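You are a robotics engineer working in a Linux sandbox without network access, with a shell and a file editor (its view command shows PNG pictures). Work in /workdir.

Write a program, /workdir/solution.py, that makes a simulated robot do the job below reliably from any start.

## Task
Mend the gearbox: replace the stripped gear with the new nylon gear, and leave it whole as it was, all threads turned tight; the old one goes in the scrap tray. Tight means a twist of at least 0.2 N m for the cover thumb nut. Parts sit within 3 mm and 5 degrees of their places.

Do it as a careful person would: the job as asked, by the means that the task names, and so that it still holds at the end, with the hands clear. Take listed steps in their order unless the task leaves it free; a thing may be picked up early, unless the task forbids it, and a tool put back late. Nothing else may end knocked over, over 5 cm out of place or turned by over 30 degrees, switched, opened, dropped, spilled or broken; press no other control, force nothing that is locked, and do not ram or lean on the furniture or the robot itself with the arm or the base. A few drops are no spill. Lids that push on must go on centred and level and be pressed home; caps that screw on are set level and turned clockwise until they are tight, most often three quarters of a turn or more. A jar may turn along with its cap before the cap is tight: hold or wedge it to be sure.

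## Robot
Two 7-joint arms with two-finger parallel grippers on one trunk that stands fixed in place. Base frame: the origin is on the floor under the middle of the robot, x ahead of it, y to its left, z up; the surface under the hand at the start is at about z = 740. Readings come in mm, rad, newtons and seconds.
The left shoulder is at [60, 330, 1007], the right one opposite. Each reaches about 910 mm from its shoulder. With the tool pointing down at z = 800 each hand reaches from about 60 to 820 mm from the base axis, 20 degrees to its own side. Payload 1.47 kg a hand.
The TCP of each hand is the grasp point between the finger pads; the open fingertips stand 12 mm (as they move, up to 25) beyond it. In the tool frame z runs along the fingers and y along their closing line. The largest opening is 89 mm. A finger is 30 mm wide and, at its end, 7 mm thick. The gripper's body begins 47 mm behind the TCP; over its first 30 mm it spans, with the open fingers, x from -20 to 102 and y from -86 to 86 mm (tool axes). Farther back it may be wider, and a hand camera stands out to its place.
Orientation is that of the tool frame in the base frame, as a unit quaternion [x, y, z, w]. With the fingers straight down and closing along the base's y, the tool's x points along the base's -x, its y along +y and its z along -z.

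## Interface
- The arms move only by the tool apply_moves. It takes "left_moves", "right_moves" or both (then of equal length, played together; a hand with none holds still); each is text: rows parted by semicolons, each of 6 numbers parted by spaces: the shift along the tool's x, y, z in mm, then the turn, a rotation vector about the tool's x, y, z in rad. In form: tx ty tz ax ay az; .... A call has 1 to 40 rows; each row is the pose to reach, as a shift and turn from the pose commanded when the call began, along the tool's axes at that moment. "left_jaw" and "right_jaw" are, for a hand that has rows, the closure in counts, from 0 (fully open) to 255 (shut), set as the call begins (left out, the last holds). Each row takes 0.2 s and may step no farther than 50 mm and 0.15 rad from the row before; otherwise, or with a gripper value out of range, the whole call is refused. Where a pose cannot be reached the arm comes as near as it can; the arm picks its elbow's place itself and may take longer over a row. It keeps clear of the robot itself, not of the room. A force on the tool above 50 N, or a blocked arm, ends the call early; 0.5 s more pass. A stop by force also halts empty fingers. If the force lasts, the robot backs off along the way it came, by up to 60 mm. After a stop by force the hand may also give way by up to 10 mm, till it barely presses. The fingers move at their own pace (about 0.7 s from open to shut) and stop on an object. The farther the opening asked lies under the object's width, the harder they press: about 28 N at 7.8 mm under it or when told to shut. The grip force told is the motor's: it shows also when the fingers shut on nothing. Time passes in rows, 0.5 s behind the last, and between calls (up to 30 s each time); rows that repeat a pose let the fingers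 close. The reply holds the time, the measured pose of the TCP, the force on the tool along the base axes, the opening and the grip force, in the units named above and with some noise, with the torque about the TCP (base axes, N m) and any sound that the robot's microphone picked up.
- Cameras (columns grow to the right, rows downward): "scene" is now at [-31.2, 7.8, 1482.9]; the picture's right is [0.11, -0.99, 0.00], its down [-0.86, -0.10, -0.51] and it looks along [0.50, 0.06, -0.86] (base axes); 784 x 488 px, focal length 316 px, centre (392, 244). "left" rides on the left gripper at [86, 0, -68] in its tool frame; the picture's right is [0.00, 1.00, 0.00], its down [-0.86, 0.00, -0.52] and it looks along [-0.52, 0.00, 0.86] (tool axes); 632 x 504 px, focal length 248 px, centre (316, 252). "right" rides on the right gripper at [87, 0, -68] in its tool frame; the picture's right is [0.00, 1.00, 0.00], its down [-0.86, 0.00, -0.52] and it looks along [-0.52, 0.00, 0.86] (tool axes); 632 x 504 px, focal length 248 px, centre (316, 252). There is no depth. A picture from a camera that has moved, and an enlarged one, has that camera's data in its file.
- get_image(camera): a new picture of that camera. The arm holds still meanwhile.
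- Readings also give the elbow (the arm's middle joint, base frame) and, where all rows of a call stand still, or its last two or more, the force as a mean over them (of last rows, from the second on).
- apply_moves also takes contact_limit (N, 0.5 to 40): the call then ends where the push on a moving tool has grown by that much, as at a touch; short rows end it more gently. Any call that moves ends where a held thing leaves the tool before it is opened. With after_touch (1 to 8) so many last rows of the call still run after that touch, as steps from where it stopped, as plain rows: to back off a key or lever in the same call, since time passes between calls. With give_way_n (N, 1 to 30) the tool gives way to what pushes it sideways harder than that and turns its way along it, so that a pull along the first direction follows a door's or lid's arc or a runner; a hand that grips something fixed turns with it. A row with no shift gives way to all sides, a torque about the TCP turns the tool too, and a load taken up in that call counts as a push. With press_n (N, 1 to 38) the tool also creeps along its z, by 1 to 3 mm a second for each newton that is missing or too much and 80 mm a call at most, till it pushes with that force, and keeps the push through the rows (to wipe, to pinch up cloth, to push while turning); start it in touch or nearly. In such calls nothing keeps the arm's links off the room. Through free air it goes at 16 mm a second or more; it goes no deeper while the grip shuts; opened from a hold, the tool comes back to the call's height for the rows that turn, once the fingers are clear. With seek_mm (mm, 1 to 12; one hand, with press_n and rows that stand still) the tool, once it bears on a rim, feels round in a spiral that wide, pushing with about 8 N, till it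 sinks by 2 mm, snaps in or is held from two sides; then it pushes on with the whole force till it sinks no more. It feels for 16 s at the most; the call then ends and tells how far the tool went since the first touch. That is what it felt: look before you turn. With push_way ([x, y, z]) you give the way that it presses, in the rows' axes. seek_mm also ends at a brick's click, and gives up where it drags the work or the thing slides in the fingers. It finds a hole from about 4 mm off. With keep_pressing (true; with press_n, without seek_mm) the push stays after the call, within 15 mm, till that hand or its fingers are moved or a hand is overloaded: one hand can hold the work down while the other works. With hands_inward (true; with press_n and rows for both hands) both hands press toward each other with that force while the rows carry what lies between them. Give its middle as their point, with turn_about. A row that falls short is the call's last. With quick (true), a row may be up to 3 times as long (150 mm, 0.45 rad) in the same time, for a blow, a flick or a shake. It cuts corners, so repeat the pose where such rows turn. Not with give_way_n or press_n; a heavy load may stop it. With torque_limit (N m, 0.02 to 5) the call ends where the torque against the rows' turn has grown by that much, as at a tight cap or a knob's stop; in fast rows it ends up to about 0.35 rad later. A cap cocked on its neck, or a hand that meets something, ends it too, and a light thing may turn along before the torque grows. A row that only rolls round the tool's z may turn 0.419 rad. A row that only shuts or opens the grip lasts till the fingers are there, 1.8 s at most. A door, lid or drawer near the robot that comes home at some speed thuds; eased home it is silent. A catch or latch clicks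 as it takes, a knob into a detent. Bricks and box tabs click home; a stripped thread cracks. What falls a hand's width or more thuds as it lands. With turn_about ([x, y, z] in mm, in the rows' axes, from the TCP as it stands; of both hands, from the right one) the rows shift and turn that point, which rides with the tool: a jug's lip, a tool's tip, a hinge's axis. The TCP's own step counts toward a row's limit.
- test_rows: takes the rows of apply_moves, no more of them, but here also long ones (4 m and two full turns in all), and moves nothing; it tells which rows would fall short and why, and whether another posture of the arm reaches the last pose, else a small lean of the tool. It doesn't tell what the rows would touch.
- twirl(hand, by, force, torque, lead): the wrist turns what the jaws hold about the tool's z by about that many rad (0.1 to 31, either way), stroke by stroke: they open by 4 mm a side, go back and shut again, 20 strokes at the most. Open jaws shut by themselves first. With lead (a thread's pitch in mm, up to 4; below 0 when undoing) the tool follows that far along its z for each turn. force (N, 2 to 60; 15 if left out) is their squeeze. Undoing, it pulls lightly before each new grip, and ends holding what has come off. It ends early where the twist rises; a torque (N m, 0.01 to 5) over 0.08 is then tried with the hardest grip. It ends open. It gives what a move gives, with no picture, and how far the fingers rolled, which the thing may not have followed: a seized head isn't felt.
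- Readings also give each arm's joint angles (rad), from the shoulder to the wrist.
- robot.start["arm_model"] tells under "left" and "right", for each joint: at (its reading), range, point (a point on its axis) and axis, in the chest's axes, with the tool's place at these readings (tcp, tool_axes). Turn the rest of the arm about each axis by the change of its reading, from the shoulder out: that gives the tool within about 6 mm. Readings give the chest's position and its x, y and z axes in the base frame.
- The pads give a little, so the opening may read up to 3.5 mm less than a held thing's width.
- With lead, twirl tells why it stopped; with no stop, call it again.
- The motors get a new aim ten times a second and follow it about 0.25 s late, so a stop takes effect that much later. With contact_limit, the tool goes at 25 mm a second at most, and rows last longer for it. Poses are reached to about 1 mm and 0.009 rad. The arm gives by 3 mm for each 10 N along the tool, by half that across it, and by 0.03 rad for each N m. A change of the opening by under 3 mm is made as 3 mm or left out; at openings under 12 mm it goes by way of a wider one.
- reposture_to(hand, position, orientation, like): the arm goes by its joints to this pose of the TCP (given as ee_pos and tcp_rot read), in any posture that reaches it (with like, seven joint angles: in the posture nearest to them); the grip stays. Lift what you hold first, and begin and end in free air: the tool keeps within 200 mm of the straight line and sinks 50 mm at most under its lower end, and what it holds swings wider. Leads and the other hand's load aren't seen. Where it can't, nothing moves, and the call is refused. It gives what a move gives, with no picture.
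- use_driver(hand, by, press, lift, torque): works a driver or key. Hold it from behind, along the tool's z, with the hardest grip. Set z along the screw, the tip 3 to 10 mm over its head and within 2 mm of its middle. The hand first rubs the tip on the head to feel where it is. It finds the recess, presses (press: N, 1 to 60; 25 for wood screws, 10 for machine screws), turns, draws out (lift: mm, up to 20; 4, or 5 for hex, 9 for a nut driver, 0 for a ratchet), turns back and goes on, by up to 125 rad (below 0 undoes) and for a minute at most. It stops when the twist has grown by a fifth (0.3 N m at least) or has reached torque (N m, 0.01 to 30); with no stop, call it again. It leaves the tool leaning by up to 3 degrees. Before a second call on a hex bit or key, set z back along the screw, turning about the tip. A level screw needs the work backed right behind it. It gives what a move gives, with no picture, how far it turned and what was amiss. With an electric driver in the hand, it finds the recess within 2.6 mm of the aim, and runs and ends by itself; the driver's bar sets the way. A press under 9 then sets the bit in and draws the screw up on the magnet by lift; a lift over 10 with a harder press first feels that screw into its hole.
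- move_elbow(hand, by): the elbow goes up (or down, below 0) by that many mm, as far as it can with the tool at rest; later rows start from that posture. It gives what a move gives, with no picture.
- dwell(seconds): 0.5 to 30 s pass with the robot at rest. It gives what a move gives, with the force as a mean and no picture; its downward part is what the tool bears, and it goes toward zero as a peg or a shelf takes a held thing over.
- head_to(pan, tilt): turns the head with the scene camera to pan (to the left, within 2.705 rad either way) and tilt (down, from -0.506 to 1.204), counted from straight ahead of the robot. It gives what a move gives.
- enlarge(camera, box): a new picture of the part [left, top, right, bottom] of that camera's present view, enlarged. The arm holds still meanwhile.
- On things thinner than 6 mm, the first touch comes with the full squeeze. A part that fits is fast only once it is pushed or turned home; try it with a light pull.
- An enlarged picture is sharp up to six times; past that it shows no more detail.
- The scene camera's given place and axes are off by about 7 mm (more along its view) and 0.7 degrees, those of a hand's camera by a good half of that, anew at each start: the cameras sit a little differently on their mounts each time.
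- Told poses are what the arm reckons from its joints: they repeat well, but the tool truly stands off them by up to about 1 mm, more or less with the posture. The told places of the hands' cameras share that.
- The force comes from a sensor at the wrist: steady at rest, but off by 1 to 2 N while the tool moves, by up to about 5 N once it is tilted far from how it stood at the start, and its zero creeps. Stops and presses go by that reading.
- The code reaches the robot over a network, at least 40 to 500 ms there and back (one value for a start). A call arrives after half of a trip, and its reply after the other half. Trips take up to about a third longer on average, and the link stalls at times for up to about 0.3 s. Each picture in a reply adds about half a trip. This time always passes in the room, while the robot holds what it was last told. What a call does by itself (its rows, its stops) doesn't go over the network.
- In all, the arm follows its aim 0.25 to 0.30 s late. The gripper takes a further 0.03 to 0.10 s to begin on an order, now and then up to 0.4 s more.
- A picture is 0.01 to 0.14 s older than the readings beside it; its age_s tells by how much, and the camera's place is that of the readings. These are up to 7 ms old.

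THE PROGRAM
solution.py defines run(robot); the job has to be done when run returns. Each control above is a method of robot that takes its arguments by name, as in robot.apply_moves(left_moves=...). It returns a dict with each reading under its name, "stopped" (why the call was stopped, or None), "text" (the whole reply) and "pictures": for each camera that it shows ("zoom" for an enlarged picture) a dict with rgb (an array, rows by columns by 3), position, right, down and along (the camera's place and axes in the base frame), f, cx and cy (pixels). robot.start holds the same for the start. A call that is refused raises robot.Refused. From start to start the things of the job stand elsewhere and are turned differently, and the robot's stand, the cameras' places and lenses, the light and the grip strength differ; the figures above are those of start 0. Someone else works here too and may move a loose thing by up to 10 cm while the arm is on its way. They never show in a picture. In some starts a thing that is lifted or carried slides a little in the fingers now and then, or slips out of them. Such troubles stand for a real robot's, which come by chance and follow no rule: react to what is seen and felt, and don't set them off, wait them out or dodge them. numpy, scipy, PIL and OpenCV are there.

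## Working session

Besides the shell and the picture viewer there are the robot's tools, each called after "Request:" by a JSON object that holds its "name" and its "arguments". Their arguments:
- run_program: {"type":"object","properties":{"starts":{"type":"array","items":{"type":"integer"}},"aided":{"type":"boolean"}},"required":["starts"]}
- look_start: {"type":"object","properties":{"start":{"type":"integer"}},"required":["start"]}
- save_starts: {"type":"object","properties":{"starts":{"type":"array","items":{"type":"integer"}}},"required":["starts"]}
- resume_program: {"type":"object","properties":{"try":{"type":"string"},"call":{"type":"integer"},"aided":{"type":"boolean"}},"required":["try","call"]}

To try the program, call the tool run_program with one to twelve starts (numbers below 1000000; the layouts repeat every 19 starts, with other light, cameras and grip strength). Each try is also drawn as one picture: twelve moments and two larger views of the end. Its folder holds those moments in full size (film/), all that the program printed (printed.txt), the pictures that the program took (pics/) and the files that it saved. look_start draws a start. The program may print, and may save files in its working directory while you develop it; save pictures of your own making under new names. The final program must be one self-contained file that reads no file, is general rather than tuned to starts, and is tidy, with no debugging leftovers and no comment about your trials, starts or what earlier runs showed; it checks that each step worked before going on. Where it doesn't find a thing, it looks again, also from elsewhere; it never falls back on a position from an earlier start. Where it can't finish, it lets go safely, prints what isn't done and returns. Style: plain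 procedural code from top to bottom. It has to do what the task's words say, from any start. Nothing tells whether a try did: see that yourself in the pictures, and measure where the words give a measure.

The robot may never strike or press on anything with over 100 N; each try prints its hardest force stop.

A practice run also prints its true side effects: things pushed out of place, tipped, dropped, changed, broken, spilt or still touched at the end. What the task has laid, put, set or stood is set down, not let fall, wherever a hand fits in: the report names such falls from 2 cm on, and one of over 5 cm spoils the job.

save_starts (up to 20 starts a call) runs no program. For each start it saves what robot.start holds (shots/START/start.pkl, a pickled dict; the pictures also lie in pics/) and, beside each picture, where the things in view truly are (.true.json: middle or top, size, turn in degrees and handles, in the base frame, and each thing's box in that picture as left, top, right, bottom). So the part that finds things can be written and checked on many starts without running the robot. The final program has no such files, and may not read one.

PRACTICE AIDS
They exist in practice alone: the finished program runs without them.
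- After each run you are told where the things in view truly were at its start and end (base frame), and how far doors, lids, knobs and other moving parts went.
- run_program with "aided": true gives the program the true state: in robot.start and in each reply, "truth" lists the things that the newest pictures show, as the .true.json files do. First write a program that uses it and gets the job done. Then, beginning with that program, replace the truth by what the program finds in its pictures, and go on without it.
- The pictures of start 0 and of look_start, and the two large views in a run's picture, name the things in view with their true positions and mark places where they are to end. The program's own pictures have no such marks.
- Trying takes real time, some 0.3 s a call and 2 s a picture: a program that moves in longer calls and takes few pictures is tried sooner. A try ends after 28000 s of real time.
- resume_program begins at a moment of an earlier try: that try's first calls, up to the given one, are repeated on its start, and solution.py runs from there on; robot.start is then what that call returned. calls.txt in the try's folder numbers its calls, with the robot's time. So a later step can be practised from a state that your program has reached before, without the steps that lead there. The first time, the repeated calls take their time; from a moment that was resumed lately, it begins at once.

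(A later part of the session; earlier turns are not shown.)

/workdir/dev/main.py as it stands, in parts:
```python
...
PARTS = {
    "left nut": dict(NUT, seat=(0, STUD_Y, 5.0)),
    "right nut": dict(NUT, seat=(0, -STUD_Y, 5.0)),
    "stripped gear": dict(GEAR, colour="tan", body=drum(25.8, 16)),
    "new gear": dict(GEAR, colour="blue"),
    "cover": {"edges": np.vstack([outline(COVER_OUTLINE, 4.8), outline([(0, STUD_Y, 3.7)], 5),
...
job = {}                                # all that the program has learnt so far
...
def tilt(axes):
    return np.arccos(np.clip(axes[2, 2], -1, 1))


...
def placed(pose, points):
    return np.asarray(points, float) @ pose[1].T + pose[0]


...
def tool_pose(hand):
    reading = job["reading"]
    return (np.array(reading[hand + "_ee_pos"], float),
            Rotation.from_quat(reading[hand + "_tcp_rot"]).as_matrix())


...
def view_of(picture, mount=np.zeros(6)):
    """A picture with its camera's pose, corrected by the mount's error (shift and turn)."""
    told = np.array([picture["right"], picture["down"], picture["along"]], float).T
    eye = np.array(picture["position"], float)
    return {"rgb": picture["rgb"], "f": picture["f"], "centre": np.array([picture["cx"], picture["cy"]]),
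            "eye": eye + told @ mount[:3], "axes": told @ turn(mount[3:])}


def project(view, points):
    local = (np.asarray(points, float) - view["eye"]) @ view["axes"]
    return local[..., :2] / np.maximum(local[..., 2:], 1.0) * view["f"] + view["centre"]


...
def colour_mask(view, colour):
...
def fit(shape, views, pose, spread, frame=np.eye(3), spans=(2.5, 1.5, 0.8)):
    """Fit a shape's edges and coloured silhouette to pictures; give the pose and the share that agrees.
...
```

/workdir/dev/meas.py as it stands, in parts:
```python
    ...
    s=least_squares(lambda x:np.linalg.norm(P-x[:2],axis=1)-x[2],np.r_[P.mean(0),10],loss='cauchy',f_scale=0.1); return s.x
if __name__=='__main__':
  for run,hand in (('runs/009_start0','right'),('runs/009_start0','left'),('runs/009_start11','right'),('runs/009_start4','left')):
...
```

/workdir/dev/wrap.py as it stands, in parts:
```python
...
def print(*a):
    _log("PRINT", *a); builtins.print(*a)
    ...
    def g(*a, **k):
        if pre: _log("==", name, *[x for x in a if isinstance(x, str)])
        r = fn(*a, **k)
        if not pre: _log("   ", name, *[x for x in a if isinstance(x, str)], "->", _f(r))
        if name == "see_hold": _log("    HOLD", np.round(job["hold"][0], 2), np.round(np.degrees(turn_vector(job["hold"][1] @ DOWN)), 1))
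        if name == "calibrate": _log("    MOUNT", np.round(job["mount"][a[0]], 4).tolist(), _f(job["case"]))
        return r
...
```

```bash
cd /workdir; cut -c1-210 runs/013_start0/log.txt | head -150
```

```text
#1 apply l t2 [400.5, 360.5, 1100.5] h22 F [0.1, -0.3, -0.1] w 89.0 g 0.1 el [-17, 413]   
#2 apply l t3 [399.7, 359.6, 1039.2] h22 F [-0.3, 0.0, -0.3] w 89.0 g 0.0 el [-22, 416]   
#3 apply r t5 [420.3, -59.0, 1040.5] h-0 F [0.3, -0.3, 0.3] w 74.9 g 0.1 el [101, -342] {'right_jaw': 40}  
#4 enlarge right
      TRUE new nylon gear [316.0, -9.0, 763.0] yaw -52.0 tilt 0 [749.0, 777.0]
      TRUE gear cover [415.0, -60.0, 806.0] yaw -90.0 tilt 0 [795.0, 818.0]
      TRUE cover thumb nut [415.0, -2.0, 807.0] yaw -90.0 tilt 0 [800.0, 814.0]
      TRUE cover thumb nut [415.0, -118.0, 807.0] yaw -90.0 tilt 0 [800.0, 814.0]
      TRUE motor gear case [441.0, -60.0, 781.0] yaw -90.0 tilt 0 [749.0, 813.0]
      TRUE scrap tray [455.0, 160.0, 763.0] yaw -90.0 tilt 0 [749.0, 777.0]
    match_outline -> (([420.3 -58.8 795. ] yaw 0.0 tilt 0.0), 0.74)
#5 apply l t7 [400.6, 270.9, 1039.7] h8 F [0.1, 0.1, 0.2] w 89.0 g 0.1 el [-2, 413]   
#6 apply r t9 [419.8, -59.1, 884.8] h-0 F [-0.3, 0.4, 0.0] w 74.9 g 0.1 el [103, -278] {'right_jaw': 40}  
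#7 enlarge right
#8 apply r t14 [419.9, -59.0, 880.6] h-157 F [-0.2, 0.4, 0.5] w 74.9 g 0.2 el [86, -253] {'right_jaw': 40}  
#9 apply r t16 [420.3, -59.0, 880.3] h180 F [0.0, 0.3, 0.2] w 74.9 g 0.0 el [78, -239] {'right_jaw': 40}  
#10 enlarge right
#11 apply r t18 [359.9, -59.7, 919.5] h-180 F [-0.5, -0.2, 0.2] w 74.9 g 0.1 el [-3, -243] {'right_jaw': 40}  
#12 enlarge right
#13 apply r t22 [420.3, -57.9, 920.1] h-90 F [-0.3, 0.3, 0.3] w 74.9 g 0.1 el [99, -296] {'right_jaw': 40}  
#14 enlarge right
#15 apply r t26 [485.0, -58.1, 879.5] h0 F [-0.6, 0.4, 0.3] w 74.9 g 0.1 el [224, -363] {'right_jaw': 40}  
#16 enlarge right
    calibrate right -> None
    MOUNT [0.8322, -2.1162, -7.7173, 0.0031, -0.0075, -0.0012] ([415.7 -60.5 795. ] yaw -0.1 tilt 0.0)
#17 apply r t29 [399.9, -328.1, 1039.3] h-17 F [-0.5, 0.5, 0.2] w 74.9 g 0.0 el [25, -524]   
#18 apply l t32 [416.5, -59.8, 946.0] h0 F [0.1, 0.2, 0.0] w 74.9 g 0.1 el [131, 242] {'left_jaw': 40}  
#19 apply l t34 [415.4, -61.3, 884.5] h-0 F [0.0, 0.0, 0.1] w 74.9 g 0.1 el [138, 222] {'left_jaw': 40}  
#20 enlarge left
#21 apply l t40 [415.3, -61.2, 880.5] h158 F [-0.2, 0.1, 0.1] w 74.9 g 0.1 el [117, 202] {'left_jaw': 40}  
#22 apply l t41 [416.1, -60.4, 879.6] h-180 F [-0.1, 0.0, 0.0] w 74.9 g 0.1 el [115, 199] {'left_jaw': 40}  
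#23 enlarge left
#24 apply l t43 [355.5, -59.4, 919.5] h-180 F [-0.5, 0.3, -0.3] w 74.9 g 0.0 el [95, 249] {'left_jaw': 40}  
#25 enlarge left
#26 apply l t47 [416.4, -61.1, 919.6] h90 F [0.1, -0.1, 0.4] w 74.9 g 0.1 el [120, 220] {'left_jaw': 40}  
#27 enlarge left
#28 apply l t51 [481.2, -60.8, 879.2] h-0 F [-0.3, -0.1, -0.1] w 74.9 g 0.2 el [166, 194] {'left_jaw': 40}  
#29 enlarge left
    calibrate left -> None
    MOUNT [-1.1164, -0.5373, 7.6809, -0.004, -0.0028, 0.0047] ([414.8 -60.3 795. ] yaw -0.0 tilt 0.0)
#30 apply l t54 [398.9, 271.1, 1039.6] h7 F [-0.3, -0.1, -0.5] w 74.9 g 0.1 el [-2, 420]   
#31 get_image scene
    tray_in -> ([452.3 157.5 749. ] yaw 89.7 tilt 0.0)
== take_off right nut
== locate_case right
#32 apply r t58 [491.5, -61.5, 939.8] h-0 F [-0.5, 0.1, 0.1] w 67.8 g 0.0 el [197, -355] {'right_jaw': 60}  
#33 apply r t59 [489.9, -59.9, 879.9] h-0 F [-0.2, 0.0, 0.0] w 67.8 g 0.0 el [219, -357] {'right_jaw': 60}  
#34 enlarge right
    match_outline -> (([416.3 -60.3 795. ] yaw -0.0 tilt 0.0), 0.73)
    fit -> (([415.9 -60.2 795. ] yaw -0.1 tilt 0.0), 0.93)
== grasp right right nut
#35 apply r t61 [415.9, -118.1, 850.8] h0 F [-0.6, 0.3, 0.6] w 40.0 g 0.0 el [139, -362] {'right_jaw': 140}  
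#36 apply r t62 [415.5, -117.8, 847.7] h-0 F [-0.2, 0.1, 0.2] w 40.0 g 0.1 el [140, -361]   
#37 apply r t64 [415.9, -118.3, 827.1] h0 F [-0.3, -0.1, 0.2] w 40.0 g 0.1 el [155, -360] {'contact_limit': 5}  
#38 apply r t66 [415.7, -117.9, 827.3] h0 F [-0.2, 1.0, 0.2] w 25.3 g 27.8 el [155, -360] {'right_jaw': 255}  
#39 twirl r t138 [414.9, -118.2, 830.7] h50 F [-0.2, 0.0, 0.1] w 38.4 g 0.1 el [236, -484] {'by': -31, 'lead': np.float64(-1.0), 'force': 25}  ['fingers rolled: -16.581', 'strokes: 6']
#40 twirl r t210 [414.9, -119.3, 834.6] h50 F [-0.2, 0.0, 0.3] w 38.4 g 0.2 el [232, -485] {'by': -31, 'lead': np.float64(-1.0), 'force': 25}  ['fingers rolled: -15.708', 'strokes: 6']
#41 twirl r t241 [415.3, -120.2, 841.8] h50 F [0.0, 0.1, -0.2] w 25.3 g 28.3 el [228, -488] {'by': -31, 'lead': np.float64(-1.0), 'force': 25} it has come off its thread and is still held ['fingers rolled: -6.2
#42 apply r t242 [414.5, -120.1, 853.0] h50 F [-0.1, 0.0, 0.0] w 25.3 g 28.0 el [224, -488] {'contact_limit': 12}  
== lay_aside right
#43 apply r t245 [365.5, -133.8, 853.8] h0 F [0.4, 0.4, 0.3] w 25.3 g 27.3 el [173, -484]   
#44 enlarge right
      TRUE gear cover [415.0, -61.0, 806.0] yaw -90.0 tilt 0 [795.0, 818.0]
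      TRUE cover thumb nut [415.0, -3.0, 807.0] yaw -90.0 tilt 0 [800.0, 814.0]
      TRUE cover thumb nut [366.0, -134.0, 830.0] yaw -92.0 tilt 1 [823.0, 838.0]
      TRUE motor gear case [441.0, -61.0, 781.0] yaw -90.0 tilt 0 [749.0, 813.0]
    spot_is_bare right right nut -> True
#45 apply r t246 [331.8, -134.3, 852.7] h0 F [0.0, -0.1, 0.1] w 25.3 g 28.1 el [159, -495]   
#46 apply r t248 [332.2, -133.7, 790.7] h0 F [0.0, 0.0, 0.4] w 25.3 g 27.7 el [184, -460]   
#47 apply r t251 [332.1, -133.7, 779.4] h0 F [-0.4, 0.0, 0.4] w 25.3 g 27.8 el [189, -452] {'contact_limit': 3} stopped in row 8 (right hand): the force on the tool changed by as much as was asked 
#48 apply r t253 [332.1, -133.7, 779.4] h0 F [-0.2, 0.1, 0.2] w 38.4 g 0.1 el [189, -452] {'right_jaw': 145}  
#49 apply r t254 [332.1, -133.2, 851.4] h0 F [0.0, -0.1, 0.3] w 38.4 g 0.1 el [158, -490]   
== take_off left nut
== locate_case right
#50 apply r t256 [492.7, -60.8, 878.7] h0 F [-0.3, 0.0, 0.5] w 68.5 g 0.0 el [256, -398] {'right_jaw': 60}  
#51 enlarge right
      TRUE cover thumb nut [333.0, -134.0, 756.0] yaw -92.0 tilt 0 [749.0, 763.0]
    match_outline -> (([415.9 -61.7 795. ] yaw -0.1 tilt 0.0), 0.72)
    fit -> (([415.3 -61.6 795. ] yaw 0.2 tilt 0.0), 0.96)
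== grasp right left nut
#52 apply r t258 [414.8, -3.9, 850.3] h-0 F [0.0, 0.1, 0.1] w 40.3 g 0.1 el [257, -373] {'right_jaw': 140}  
#53 apply r t259 [414.8, -3.6, 847.5] h0 F [0.0, 0.0, -0.1] w 40.3 g 0.0 el [259, -372]   
#54 apply r t261 [415.3, -3.0, 827.2] h0 F [0.0, -0.3, 0.7] w 40.3 g 0.1 el [267, -369] {'contact_limit': 5}  
#55 apply r t263 [415.5, -3.0, 827.4] h0 F [-0.4, -0.1, 0.8] w 25.3 g 28.1 el [267, -369] {'right_jaw': 255}  
#56 twirl r t337 [414.7, -3.2, 831.1] h60 F [0.2, 0.2, 0.1] w 38.4 g 0.0 el [313, -412] {'by': -31, 'lead': np.float64(-1.0), 'force': 25}  ['fingers rolled: -16.755', 'strokes: 6']
#57 twirl r t410 [414.9, -3.6, 834.9] h60 F [0.1, 0.4, -0.2] w 38.4 g 0.2 el [312, -414] {'by': -31, 'lead': np.float64(-1.0), 'force': 25}  ['fingers rolled: -15.708', 'strokes: 6']
#58 twirl r t441 [415.1, -4.4, 841.2] h60 F [0.0, 0.4, -0.1] w 25.3 g 27.4 el [310, -416] {'by': -31, 'lead': np.float64(-1.0), 'force': 25} it has come off its thread and is still held ['fingers rolled: -6.283
#59 apply r t443 [414.7, -4.3, 853.2] h60 F [-0.1, 0.3, -0.3] w 25.3 g 28.2 el [308, -417] {'contact_limit': 12}  
== lay_aside right
#60 apply r t445 [379.7, 106.5, 853.7] h-0 F [-0.2, -0.1, 0.3] w 25.3 g 27.8 el [308, -307]   
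#61 enlarge right
      TRUE gear cover [415.0, -62.0, 806.0] yaw -90.0 tilt 0 [795.0, 818.0]
      TRUE cover thumb nut [380.0, 106.0, 831.0] yaw -90.0 tilt 1 [824.0, 838.0]
    spot_is_bare right left nut -> True
#62 apply r t447 [347.2, 105.2, 853.1] h0 F [-0.1, 0.2, 0.3] w 25.3 g 27.8 el [304, -310]   
#63 apply r t449 [346.6, 106.2, 789.9] h0 F [0.1, 0.2, 0.2] w 25.3 g 28.2 el [321, -301]   
#64 apply r t451 [347.0, 106.2, 778.6] h0 F [0.2, 0.2, 0.4] w 25.3 g 28.0 el [326, -302] {'contact_limit': 3} stopped in row 8 (right hand): the force on the tool changed by as much as was asked 
#65 apply r t453 [347.0, 106.2, 778.6] h0 F [0.0, 0.4, 0.0] w 38.4 g 0.2 el [326, -302] {'right_jaw': 145}  
#66 apply r t455 [346.8, 105.8, 851.3] h0 F [0.2, 0.5, 0.3] w 38.4 g 0.0 el [313, -313]   
== take_off cover
== locate_case right
#67 apply r t457 [490.1, -61.0, 881.3] h-0 F [-0.1, 0.6, -0.1] w 68.5 g 0.1 el [287, -433] {'right_jaw': 60}  
#68 enlarge right
      TRUE cover thumb nut [347.0, 106.0, 756.0] yaw -90.0 tilt 0 [749.0, 763.0]
    match_outline -> (([415.3 -61.6 795. ] yaw 0.2 tilt 0.0), 0.73)
    fit -> (([415.7 -62.1 795. ] yaw 0.3 tilt 0.0), 1.00)
== grasp right cover
#69 apply r t459 [415.2, -62.2, 850.8] h0 F [0.0, 0.3, 0.1] w 56.3 g 0.1 el [274, -454] {'right_jaw': 94}  
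#70 apply r t461 [415.6, -62.3, 828.2] h0 F [-0.5, 0.0, 0.1] w 56.3 g 0.1 el [280, -452] {'contact_limit': 5}  
#71 apply r t463 [415.6, -62.2, 828.4] h0 F [-0.8, 0.1, 0.3] w 40.0 g 28.0 el [280, -452] {'right_jaw': 255}  
#72 apply r t466 [416.3, -62.3, 858.6] h0 F [0.0, 0.5, -0.6] w 40.0 g 28.1 el [272, -453] {'contact_limit': 12}  
== lay_aside right
#73 apply r t469 [537.5, -210.3, 858.2] h-1 F [-0.4, 0.3, -0.5] w 40.0 g 27.4 el [242, -513]   
#74 enlarge right
      TRUE gear cover [537.0, -210.0, 836.0] yaw -91.0 tilt 0 [825.0, 848.0]
    spot_is_bare right cover -> True
#75 apply r t471 [481.4, -208.7, 858.7] h-1 F [0.3, 0.4, -0.4] w 40.0 g 27.9 el [214, -533]   
#76 apply r t473 [481.8, -208.9, 796.1] h-1 F [0.1, 0.4, -0.7] w 40.0 g 27.5 el [229, -533]   
#77 apply r t475 [481.8, -208.5, 782.2] h-1 F [0.6, 0.5, 0.2] w 40.0 g 28.1 el [234, -532] {'contact_limit': 3} stopped in row 9 (right hand): the force on the tool changed by as much as was asked 
#78 apply r t477 [481.7, -208.5, 782.1] h-1 F [0.4, 0.3, 0.1] w 52.8 g 0.0 el [234, -532] {'right_jaw': 103}  
#79 apply r t479 [481.6, -209.2, 851.2] h-1 F [0.2, 0.4, -0.3] w 52.8 g 0.0 el [213, -532]   
== scrap_old_gear
#80 apply r t481 [401.0, -329.9, 1039.6] h-17 F [-0.2, 0.3, -0.6] w 52.8 g 0.1 el [74, -574]   
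== locate_case left
#81 apply l t484 [491.5, -62.8, 939.4] h0 F [-1.0, -0.1, 0.0] w 67.8 g 0.1 el [165, 201] {'left_jaw': 60}  
#82 apply l t485 [492.7, -61.5, 880.3] h-0 F [-0.8, 0.2, 0.1] w 67.8 g 0.1 el [174, 192] {'left_jaw': 60}  
#83 enlarge left
      TRUE gear cover [481.0, -209.0, 760.0] yaw -91.0 tilt 0 [749.0, 772.0]
      TRUE stripped gear [415.0, -62.0, 791.0] yaw -90.0 tilt 0 [777.0, 805.0]
    match_outline -> (([415.7 -62.1 795. ] yaw 0.3 tilt 0.0), 0.67)
    fit -> (([415.  -62.2 795. ] yaw 0.4 tilt 0.0), 0.95)
== grasp left stripped gear
#84 apply l t487 [415.1, -62.1, 851.3] h0 F [-0.9, -0.3, 0.3] w 38.1 g 0.1 el [143, 209] {'left_jaw': 146}  
#85 apply l t488 [414.9, -62.9, 838.2] h0 F [-0.9, 0.1, 0.2] w 38.1 g 0.0 el [146, 205]   
#86 apply l t491 [414.4, -62.3, 820.2] h0 F [-0.6, 0.0, 0.5] w 38.1 g 0.0 el [147, 196] {'contact_limit': 5}  
#87 apply l t493 [414.8, -61.8, 820.3] h0 F [-0.7, 0.1, 0.5] w 24.0 g 28.6 el [149, 196] {'left_jaw': 255}  
#88 apply l t496 [415.0, -62.0, 853.2] h0 F [-0.9, -0.2, -0.3] w 24.0 g 27.9 el [141, 210] {'contact_limit': 12}  
#89 apply l t497 [414.8, -61.6, 869.5] h0 F [-0.7, 0.0, -0.8] w 24.0 g 28.5 el [137, 215]   
#90 apply l t500 [476.7, 157.8, 879.5] h-0 F [-0.8, -0.2, -0.4] w 24.0 g 27.9 el [120, 298]   
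#91 get_image left
      TRUE stripped gear [477.0, 158.0, 850.0] yaw -90.0 tilt 0 [836.0, 864.0]
    tray_in -> ([454.  159.3 749. ] yaw 89.7 tilt 0.0)
#92 apply l t502 [453.2, 159.3, 869.5] h-0 F [-1.0, -0.1, -0.8] w 24.0 g 27.7 el [108, 309]   
#93 apply l t504 [454.7, 159.1, 810.2] h-0 F [-1.1, -0.2, -0.9] w 24.0 g 28.0 el [136, 277]   
#94 apply l t507 [454.3, 159.5, 796.4] h-0 F [-0.3, -0.2, 0.4] w 24.0 g 27.6 el [142, 269] {'contact_limit': 3} stopped in row 9 (left hand): the force on the tool changed by as much as was asked 
#95 apply l t508 [454.3, 159.5, 796.4] h-0 F [-0.6, 0.0, 0.0] w 36.8 g 0.0 el [142, 269] {'left_jaw': 149}  
#96 apply l t510 [453.7, 159.6, 850.5] h-0 F [-0.9, 0.0, 0.0] w 36.8 g 0.2 el [117, 299]   
#97 apply l t511 [479.0, 158.6, 880.8] h0 F [-0.6, 0.3, 0.3] w 36.8 g 0.0 el [121, 297]   
#98 get_image left
      TRUE stripped gear [455.0, 159.0, 767.0] yaw -90.0 tilt 0 [753.0, 781.0]
```

```bash
cd /workdir && cut -c1-190 runs/013_start0/log.txt | sed -n 150,260p | grep -v "apply . t.*g [0-9.]* el \[[-0-9, ]*\] *\({'[a-z]*_jaw': [0-9]*}\)\? *$"; echo; grep -n -A30 "== lay_aside" runs/013_start2/log.txt | tail -45 | cut -c1-260; echo; grep -A60 "== fit_part" runs/013_start4/log.txt | grep -v apply | cut -c1-160
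```

```text
      TRUE stripped gear [455.0, 159.0, 767.0] yaw -90.0 tilt 0 [753.0, 781.0]
    tray_in -> ([454.4 158.9 749. ] yaw 0.1 tilt 0.0)
== fit_part new gear
== locate_case right
#102 enlarge right
    match_outline -> (([416.5 -62.2 795. ] yaw 0.4 tilt 0.0), 0.73)
    fit -> (([415.7 -62.1 795. ] yaw 0.3 tilt 0.0), 1.00)
== find_part new gear
#104 enlarge right
#106 enlarge right
    fit -> (([317.4 -10.  748.9] yaw -0.0 tilt 1.7), 0.87)
    measure right new gear -> ([317.4 -10.  748.9] yaw -0.0 tilt 1.7)
== grasp right new gear
#109 apply r t529 [316.1, -9.3, 793.0] h-0 F [0.3, 0.5, 0.0] w 38.1 g 0.1 el [264, -381] {'contact_limit': 5}  
#111 apply r t534 [316.1, -9.7, 824.7] h-0 F [0.2, 0.1, -1.0] w 23.7 g 27.4 el [252, -393] {'contact_limit': 12}  
== put_on right new gear
#114 enlarge right
      TRUE new nylon gear [415.0, -62.0, 839.0] yaw -52.0 tilt 2 [824.0, 854.0]
    fit -> (([413.9 -63.3 825.7] yaw -0.1 tilt 3.4), 0.75)
    see_hold right -> None
    HOLD [ 1.63 -1.29 43.66] [-0.   3.4 -0. ]
#116 apply r t542 [414.9, -60.6, 849.3] h0 F [-0.1, -0.3, -0.6] w 23.7 g 27.8 el [247, -434] {'contact_limit': 4} stopped in row 10 (right hand): the force on the tool changed by as much as 
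#117 apply r t544 [415.0, -61.2, 840.8] h0 F [-1.5, -2.5, 0.3] w 23.7 g 27.8 el [249, -433] {'press_n': 7}  
#118 apply r t564 [414.3, -63.9, 820.6] h-1 F [0.3, -2.9, 3.0] w 23.7 g 27.6 el [252, -430] {'press_n': 8, 'seek_mm': 4}  ['the right tool went since the first touch: [-0.8, -2.9, -0.6]']
== check_seated right new gear
== locate_case right
#122 enlarge right
      TRUE new nylon gear [415.0, -64.0, 791.0] yaw -54.0 tilt 0 [777.0, 805.0]
      TRUE gear cover [481.0, -208.0, 760.0] yaw -91.0 tilt 0 [749.0, 772.0]
      TRUE motor gear case [441.0, -64.0, 781.0] yaw -88.0 tilt 0 [749.0, 813.0]
    match_outline -> (([415.7 -63.6 795. ] yaw 0.3 tilt 0.0), 0.73)
    fit -> (([415.9 -64.9 795. ] yaw 1.6 tilt 0.0), 1.00)
    fit -> (([415.1 -64.5 781.4] yaw 1.6 tilt 0.8), 0.90)
PRINT Trying again: the new gear is not in its place
== recover
== fit_part new gear
== locate_case right
#124 enlarge right
    match_outline -> (([415.9 -64.9 795. ] yaw 1.6 tilt 0.0), 0.75)
    fit -> (([416.1 -65.  795. ] yaw 1.5 tilt 0.0), 0.99)
== find_part new gear
#126 enlarge right
#128 enlarge right
    fit -> (([415.1 -64.1 781.1] yaw -0.4 tilt 10.6), 0.38)
    fit -> (([417.6 -66.  796.4] yaw -0.6 tilt 168.2), 0.24)
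    fit -> (([412.9 -62.3 794.9] yaw -18.7 tilt 148.2), 0.30)
    fit -> (([419.4 -67.1 781.4] yaw 25.3 tilt 29.0), 0.35)
    fit -> (([419.7 -67.2 780.7] yaw 6.9 tilt 29.6), 0.33)
    fit -> (([419.6 -67.2 780.6] yaw -16.0 tilt 29.0), 0.33)
    fit -> (([412.8 -62.3 794.7] yaw 149.9 tilt 147.9), 0.29)
    fit -> (([413.1 -63.5 794.2] yaw -105.7 tilt 150.6), 0.31)
    measure right new gear -> None
#129 get_image right
#131 enlarge right
#133 enlarge right
    fit -> (([414.9 -64.2 781.1] yaw -0.5 tilt 11.2), 0.39)
    fit -> (([417.8 -65.4 795.8] yaw -0.3 tilt 170.6), 0.27)
    fit -> (([413.3 -62.8 795.9] yaw -15.3 tilt 153.8), 0.38)
    fit -> (([415.  -64.2 781. ] yaw -11.4 tilt 11.1), 0.40)
    fit -> (([418.8 -66.9 781.5] yaw 4.6 tilt 23.7), 0.37)
    fit -> (([419.1 -66.9 780.8] yaw -14.4 tilt 24.3), 0.35)
    fit -> (([415.5 -62.4 794.7] yaw 130.9 tilt 164.2), 0.26)
    fit -> (([413.6 -62.9 795.6] yaw -110.4 tilt 154.8), 0.35)
    measure right new gear -> None
#135 get_image scene
#138 enlarge right
#140 enlarge right
    fit -> (([417.4 -65.  776.8] yaw -0.0 tilt 2.8), 0.74)
    fit -> (([416.5 -65.5 795.1] yaw -0.1 tilt 175.5), 0.33)
    fit -> (([416.4 -64.9 795. ] yaw 1.0 tilt 178.2), 0.32)
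    fit -> (([417.3 -65.  776.8] yaw 2.6 tilt 2.8), 0.73)
    fit -> (([418.9 -68.1 779.6] yaw -1.8 tilt 30.3), 0.27)
    fit -> (([418.6 -67.8 780.5] yaw -25.2 tilt 29.4), 0.30)
    fit -> (([416.3 -65.4 794.9] yaw 117.3 tilt 176.5), 0.32)
    fit -> (([413.4 -63.5 794.3] yaw -108.3 tilt 157.3), 0.25)
    measure right new gear -> ([417.4 -65.  776.8] yaw -0.0 tilt 2.8)
== locate_case right
#142 enlarge right
    match_outline -> (([416.1 -65.  795. ] yaw 1.5 tilt 0.0), 0.78)
    fit -> (([416. -65. 795.] yaw 1.6 tilt 0.0), 1.00)
== grasp right new gear
#145 apply r t604 [416.3, -65.0, 820.8] h2 F [0.3, -0.1, 0.0] w 38.1 g 0.0 el [238, -407] {'contact_limit': 5}  
#147 apply r t609 [416.3, -65.2, 852.9] h2 F [0.3, 0.3, -1.1] w 24.0 g 28.3 el [224, -412] {'contact_limit': 12}  

151-== recover
152:== lay_aside left
153-#102 apply l t481 [451.8, -104.5, 858.8] h-0 F [-0.5, -0.2, -1.1] w 40.1 g 27.8 el [334, 304]   
154-#103 apply l t482 [451.8, -104.5, 858.8] h-0 F [-0.5, -0.2, -1.3] w 40.1 g 27.5 el [334, 304]   
155-#104 apply l t483 [451.8, -104.5, 858.8] h-0 F [-0.3, -0.3, -1.1] w 40.1 g 27.2 el [334, 304]   
156-#105 apply l t484 [451.8, -104.5, 858.8] h-0 F [-0.6, -0.3, -1.0] w 40.1 g 27.7 el [334, 304]   
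157-#106 apply l t485 [451.8, -104.5, 858.8] h-0 F [-0.4, -0.3, -1.1] w 40.1 g 28.0 el [334, 304]   
158-#107 apply l t486 [451.8, -104.5, 858.8] h-0 F [-0.3, -0.3, -1.0] w 40.1 g 27.9 el [334, 304]   
159-#108 apply l t487 [451.8, -104.5, 858.8] h-0 F [-0.4, -0.3, -0.9] w 40.1 g 27.9 el [334, 304]   
160-#109 apply l t488 [451.8, -104.5, 858.8] h-0 F [-0.4, -0.3, -1.2] w 40.1 g 27.9 el [334, 304]   
161-PRINT Trying again: the left arm cannot reach [ 452. -119.  859.]
162-== recover
163:== lay_aside left
164-#110 apply l t488 [451.8, -104.5, 858.8] h-0 F [-0.3, -0.2, -1.0] w 40.1 g 27.4 el [334, 304]   
165-#111 apply l t489 [451.8, -104.5, 858.8] h-0 F [-0.6, 0.0, -1.0] w 40.1 g 28.2 el [334, 304]   
166-#112 apply l t490 [451.8, -104.5, 858.8] h-0 F [-0.5, -0.4, -0.9] w 40.1 g 27.9 el [334, 304]   
167-#113 apply l t491 [451.8, -104.5, 858.8] h-0 F [-0.4, -0.3, -1.1] w 40.1 g 27.9 el [334, 304]   
168-#114 apply l t492 [451.8, -104.5, 858.8] h-0 F [-0.4, -0.2, -1.1] w 40.1 g 27.8 el [334, 304]   
169-#115 apply l t493 [451.8, -104.5, 858.8] h-0 F [-0.3, -0.3, -1.0] w 40.1 g 27.4 el [334, 304]   
170-#116 apply l t494 [451.8, -104.5, 858.8] h-0 F [-0.5, -0.3, -0.9] w 40.1 g 27.8 el [334, 304]   
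171-#117 apply l t495 [451.8, -104.5, 858.8] h-0 F [-0.4, -0.3, -1.2] w 40.1 g 27.5 el [334, 304]   
172-PRINT Trying again: the left arm cannot reach [ 452. -119.  859.]
173-== recover
174:== lay_aside left
175-#118 apply l t496 [451.8, -104.5, 858.8] h-0 F [-0.3, -0.3, -1.1] w 40.1 g 28.0 el [334, 304]   
176-#119 apply l t496 [451.8, -104.5, 858.8] h-0 F [-0.5, -0.5, -1.2] w 40.1 g 28.1 el [334, 304]   
177-#120 apply l t497 [451.8, -104.5, 858.8] h-0 F [-0.4, -0.4, -1.0] w 40.1 g 27.7 el [334, 304]   
178-#121 apply l t498 [451.8, -104.5, 858.8] h-0 F [-0.4, -0.3, -1.1] w 40.1 g 27.9 el [334, 304]   
179-#122 apply l t499 [451.8, -104.5, 858.8] h-0 F [-0.3, -0.4, -0.9] w 40.1 g 27.6 el [334, 304]   
180-#123 apply l t500 [451.8, -104.5, 858.8] h-0 F [-0.3, -0.4, -1.2] w 40.1 g 27.3 el [334, 304]   
181-#124 apply l t501 [451.8, -104.5, 858.8] h-0 F [-0.2, -0.4, -1.0] w 40.1 g 28.2 el [334, 304]   
182-#125 apply l t502 [451.8, -104.5, 858.8] h-0 F [-0.3, -0.3, -1.1] w 40.1 g 27.4 el [334, 304]   
183-PRINT Trying again: the left arm cannot reach [ 452. -119.  859.]
184-PRINT Stopped, as it went wrong 6 times. Not done: take the cover off; put the stripped gear in the scrap tray; put the new gear in; put the cover on; screw the right nut tight; screw the left nut tight.
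185-== recover
186:== lay_aside left
187-#126 apply l t503 [451.8, -104.5, 858.8] h-0 F [-0.4, -0.2, -1.2] w 40.1 g 27.7 el [334, 304]   
188-#127 apply l t504 [451.8, -104.5, 858.8] h-0 F [-0.2, -0.1, -1.3] w 40.1 g 28.1 el [334, 304]   
189-#128 apply l t505 [451.8, -104.5, 858.8] h-0 F [-0.3, -0.4, -1.1] w 40.1 g 27.5 el [334, 304]   
190-#129 apply l t506 [451.8, -104.5, 858.8] h-0 F [-0.2, -0.3, -1.2] w 40.1 g 27.8 el [334, 304]   
191-#130 apply l t506 [451.8, -104.5, 858.8] h-0 F [-0.3, -0.4, -1.2] w 40.1 g 27.4 el [334, 304]   
192-#131 apply l t507 [451.8, -104.5, 858.8] h-0 F [-0.3, -0.3, -1.0] w 40.1 g 27.9 el [334, 304]   
193-#132 apply l t508 [451.8, -104.5, 858.8] h-0 F [-0.4, -0.3, -1.1] w 40.1 g 28.3 el [334, 304]   
194-#133 apply l t509 [451.8, -104.5, 858.8] h-0 F [-0.5, -0.3, -1.0] w 40.1 g 27.5 el [334, 304]   
195-PRINT The hands could not be cleared: the left arm cannot reach [ 452. -119.  859.]

== fit_part new gear
== locate_case left
#102 enlarge left
    match_outline -> (([514.5  89.9 795. ] yaw -0.1 tilt 0.0), 0.74)
    fit -> (([514.5  90.1 795. ] yaw 0.0 tilt 0.0), 1.00)
== find_part new gear
#104 enlarge left
#106 enlarge left
    fit -> (([565.7 -59.7 752.6] yaw 0.6 tilt 12.6), 0.38)
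    fit -> (([568.5 -57.5 767.7] yaw 0.7 tilt 167.6), 0.27)
    fit -> (([564.8 -61.  765.1] yaw 16.5 tilt 154.1), 0.31)
    fit -> (([564.6 -61.4 764.7] yaw 110.3 tilt 151.6), 0.29)
    fit -> (([564.8 -60.3 765.7] yaw -142.6 tilt 157.4), 0.29)
    fit -> (([570.3 -56.8 751. ] yaw 13.9 tilt 27.3), 0.30)
    fit -> (([570.3 -56.8 751.1] yaw -7.6 tilt 26.7), 0.30)
    fit -> (([569.5 -57.6 750.8] yaw -17.0 tilt 18.4), 0.29)
    measure left new gear -> None
#107 get_image left
#109 enlarge left
#111 enlarge left
    fit -> (([566.  -59.8 752.3] yaw 0.6 tilt 12.4), 0.39)
    fit -> (([568.7 -58.1 766.3] yaw 0.3 tilt 171.5), 0.31)
    fit -> (([564.8 -61.5 763.9] yaw 20.2 tilt 149.5), 0.29)
    fit -> (([564.6 -61.6 763.6] yaw 108.5 tilt 148.2), 0.27)
    fit -> (([564.4 -61.7 763.5] yaw -148.7 tilt 147.3), 0.31)
    fit -> (([570.9 -56.6 750.4] yaw 14.1 tilt 28.2), 0.34)
    fit -> (([571.  -56.6 750.2] yaw -8.7 tilt 28.5), 0.33)
    fit -> (([568.9 -57.5 749.6] yaw -12.8 tilt 14.8), 0.31)
    measure left new gear -> None
#113 get_image scene
#116 enlarge left
#118 enlarge left
    fit -> (([565.7 -59.8 752.3] yaw 0.6 tilt 12.7), 0.35)
    fit -> (([568.5 -58.6 766.3] yaw 0.2 tilt 171.7), 0.30)
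    fit -> (([564.8 -61.4 764.5] yaw 17.9 tilt 153.0), 0.31)
    fit -> (([564.4 -62.1 764.8] yaw 110.3 tilt 149.9), 0.33)
    fit -> (([566.1 -60.7 765.4] yaw -132.4 tilt 166.7), 0.29)
    fit -> (([570.3 -57.  751. ] yaw 14.5 tilt 27.1), 0.32)
    fit -> (([570.3 -57.  750.9] yaw -7.0 tilt 26.8), 0.32)
    fit -> (([568.6 -57.5 750.3] yaw -12.7 tilt 15.3), 0.31)
    measure left new gear -> None
#120 get_image left
#123 enlarge left
#125 enlarge left
    fit -> (([565.4 -59.7 752.6] yaw 0.5 tilt 12.2), 0.36)
    fit -> (([568.6 -58.3 766.5] yaw 0.3 tilt 170.6), 0.30)
    fit -> (([564.  -60.3 764.6] yaw 11.5 tilt 152.5), 0.30)
    fit -> (([563.9 -60.3 764.5] yaw 105.2 tilt 151.8), 0.27)
```

```bash
cd /workdir && cat > dev/dv.py <<'EOF'
import sys, pickle, glob, numpy as np, cv2
sys.path.insert(0,'/workdir/dev')
import main as M
def load(run, n):
    d = pickle.load(open('/workdir/runs/%s/p%04d.pkl' % (run, n), 'rb'))
    pic = dict(d['pic']); pic['rgb'] = cv2.imdecode(pic.pop('jpg'), 1)
    M.job.update(d['state']); M.job['reading'] = d['reading']
    v = M.view_of(pic, d['state']['mount'][d['camera']]); v['truth'] = d['truth']; v['camera']=d['camera']; v['picture']=pic
    return v
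def draw(v, shape=None, pose=None, colour=None, img=None, col=(0,255,0)):
    img = np.ascontiguousarray(v['rgb'][..., ::-1]).copy() if img is None else img
    if colour:
        m = M.colour_mask(v, colour).astype(np.uint8)
        cv2.drawContours(img, cv2.findContours(m, cv2.RETR_LIST, cv2.CHAIN_APPROX_NONE)[0], -1, (0,255,255), 1)
    if pose is not None:
        pts = shape['edges'][:, :3]
        if 'body' in shape: pts = np.vstack([pts, shape['body']])
        for p in M.project(v, M.placed(pose, pts)):
            if abs(p).max()<5000: cv2.circle(img, (int(p[0]), int(p[1])), 1, col, -1)
    return img
def sheet(imgs, cols=3, w=520, out='/workdir/pics/m.png', labels=None):
    tiles=[]
    for i,im in enumerate(imgs):
        s=min(w/im.shape[1], w*0.85/im.shape[0]); t=np.zeros((int(w*0.85),w,3),np.uint8)
        r=cv2.resize(im,(int(im.shape[1]*s),int(im.shape[0]*s)),interpolation=cv2.INTER_AREA); t[:r.shape[0],:r.shape[1]]=r
        if labels: cv2.putText(t,str(labels[i]),(4,18),0,0.6,(255,0,255),2)
        tiles.append(t)
    while len(tiles)%cols: tiles.append(np.zeros_like(tiles[0]))
    cv2.imwrite(out,np.vstack([np.hstack(tiles[i:i+cols]) for i in range(0,len(tiles),cols)]))
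if __name__=='__main__':
    run=sys.argv[1]; ns=[int(a) for a in sys.argv[2:] if a.isdigit()]; c=[a for a in sys.argv[2:] if not a.isdigit()]
    sheet([draw(load(run,n),colour=c[0] if c else None) for n in ns], cols=min(3,len(ns)), labels=ns)
EOF
cat > dev/t1.py <<'EOF'
from dv import *
L=[('013_start0',104),('013_start0',106),('013_start0',114),('013_start0',122),('013_start4',104),('013_start4',106)]
sheet([draw(load(*a),colour='blue') for a in L],labels=L)
EOF
cd dev && python t1.py
```

```text
(no output)
```

View /workdir/pics/m.png

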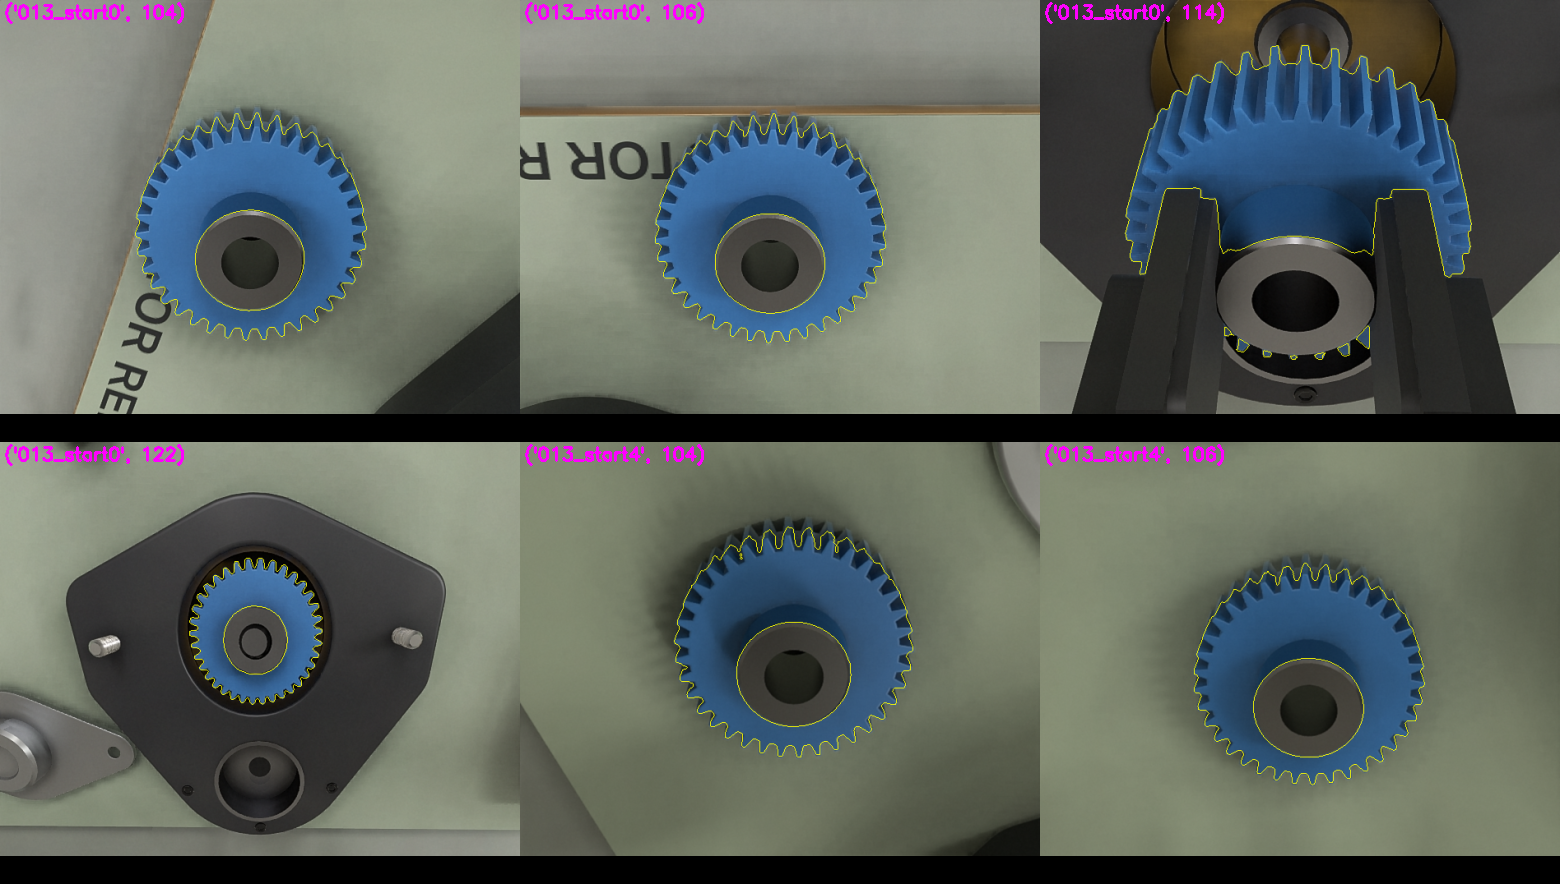

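```bash
cd /workdir/dev && cat > t1.py <<'EOF'
from dv import *
v=load('013_start0',114)
pos,ax=M.tool_pose('right'); print(pos, v['rgb'].shape, v['f'], v['centre'])
sh=M.PARTS['new gear']
p0=(pos+ax@M.job['hold'][0], ax@M.job['hold'][1])
img=draw(v,sh,p0,col=(0,0,255))
p,s=M.fit(sh,[v],p0,(3,.5,2,0,.08,0),ax); print(p[0],s)
img=draw(v,sh,p,img=img)
sh2={k:x for k,x in sh.items() if k!='body'}
p,s=M.fit(sh2,[v],p0,(3,3,2,0,.08,0),ax); print(p[0],s, np.degrees(M.tilt(p[1])))
cv2.imwrite('/workdir/pics/m.png',cv2.resize(img,None,fx=1.5,fy=1.5))
EOF
python t1.py; cd ..; for s in 2 4; do grep "apply r\|twirl r" runs/013_start$s/log.txt | sed 's/.*el \[/[/' | cut -c1-14 | tr '\n' ' '; echo; done; python - <<'EOF'
import json,glob
for s in range(19):
    t=json.load(open(glob.glob('/workdir/shots/%d/pics/*scene*.true.json'%s)[0]))
    t=t if isinstance(t,list) else t.get('things',t)
    d={x['name']:x.get('centre') for x in t}
    c=d.get('gear cover'); g=d.get('new nylon gear')
    print(s,c[:2],[g[0]-c[0],g[1]-c[1]] if g else None, end=' | ')
EOF
```

```text
[415.5 -62.1 869.4] (504, 632, 3) 1044.8 [311.8  96.1]
[413.86346287 -63.30400908 825.7360675 ] 0.75
[417.82433324 -63.41445846 822.85294502] 0.9605263157894737 1.1148308197223307
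[-10, -359]    [9, -351]    [187, -224] {' [198, -217] {' [169, -189] {' [162, -182] {' [129, -213] {' [173, -204] {' [233, -200] {' [9, -350]    
[-10, -354]    [5, -348]    [216, -212] {' [226, -208] {' [192, -171] {' [188, -167] {' [149, -192] {' [197, -189] {' [261, -190] {' [4, -346]    [108, -306] {' [121, -301] {' [3, -345]    [200, -263] {' [210, -259] {' [3, -342]    
0 [415.0, -60.0] [-99.0, 51.0] | 1 [465.0, -60.0] [1.0, -191.0] | 2 [465.0, 90.0] [18.0, -216.0] | 3 [465.0, -10.0] [-116.0, -213.0] | 4 [515.0, 90.0] [52.0, -149.0] | 5 [565.0, -60.0] [-67.0, -153.0] | 6 [415.0, -10.0] [-14.0, -178.0] | 7 [515.0, 40.0] [-83.0, -132.0] | 8 [515.0, -60.0] [-99.0, 34.0] | 9 [465.0, -60.0] [-82.0, -208.0] | 10 [515.0, 90.0] [-104.0, -174.0] | 11 [415.0, -60.0] [-132.0, -150.0] | 12 [415.0, -60.0] [81.0, -122.0] | 13 [465.0, -10.0] [-86.0, -165.0] | 14 [465.0, -110.0] [41.0, -160.0] | 15 [515.0, -10.0] [-10.0, -167.0] | 16 [515.0, -10.0] [-95.0, -59.0] | 17 [415.0, -60.0] [39.0, -159.0] | 18 [465.0, -110.0] [-6.0, -209.0] | 
```

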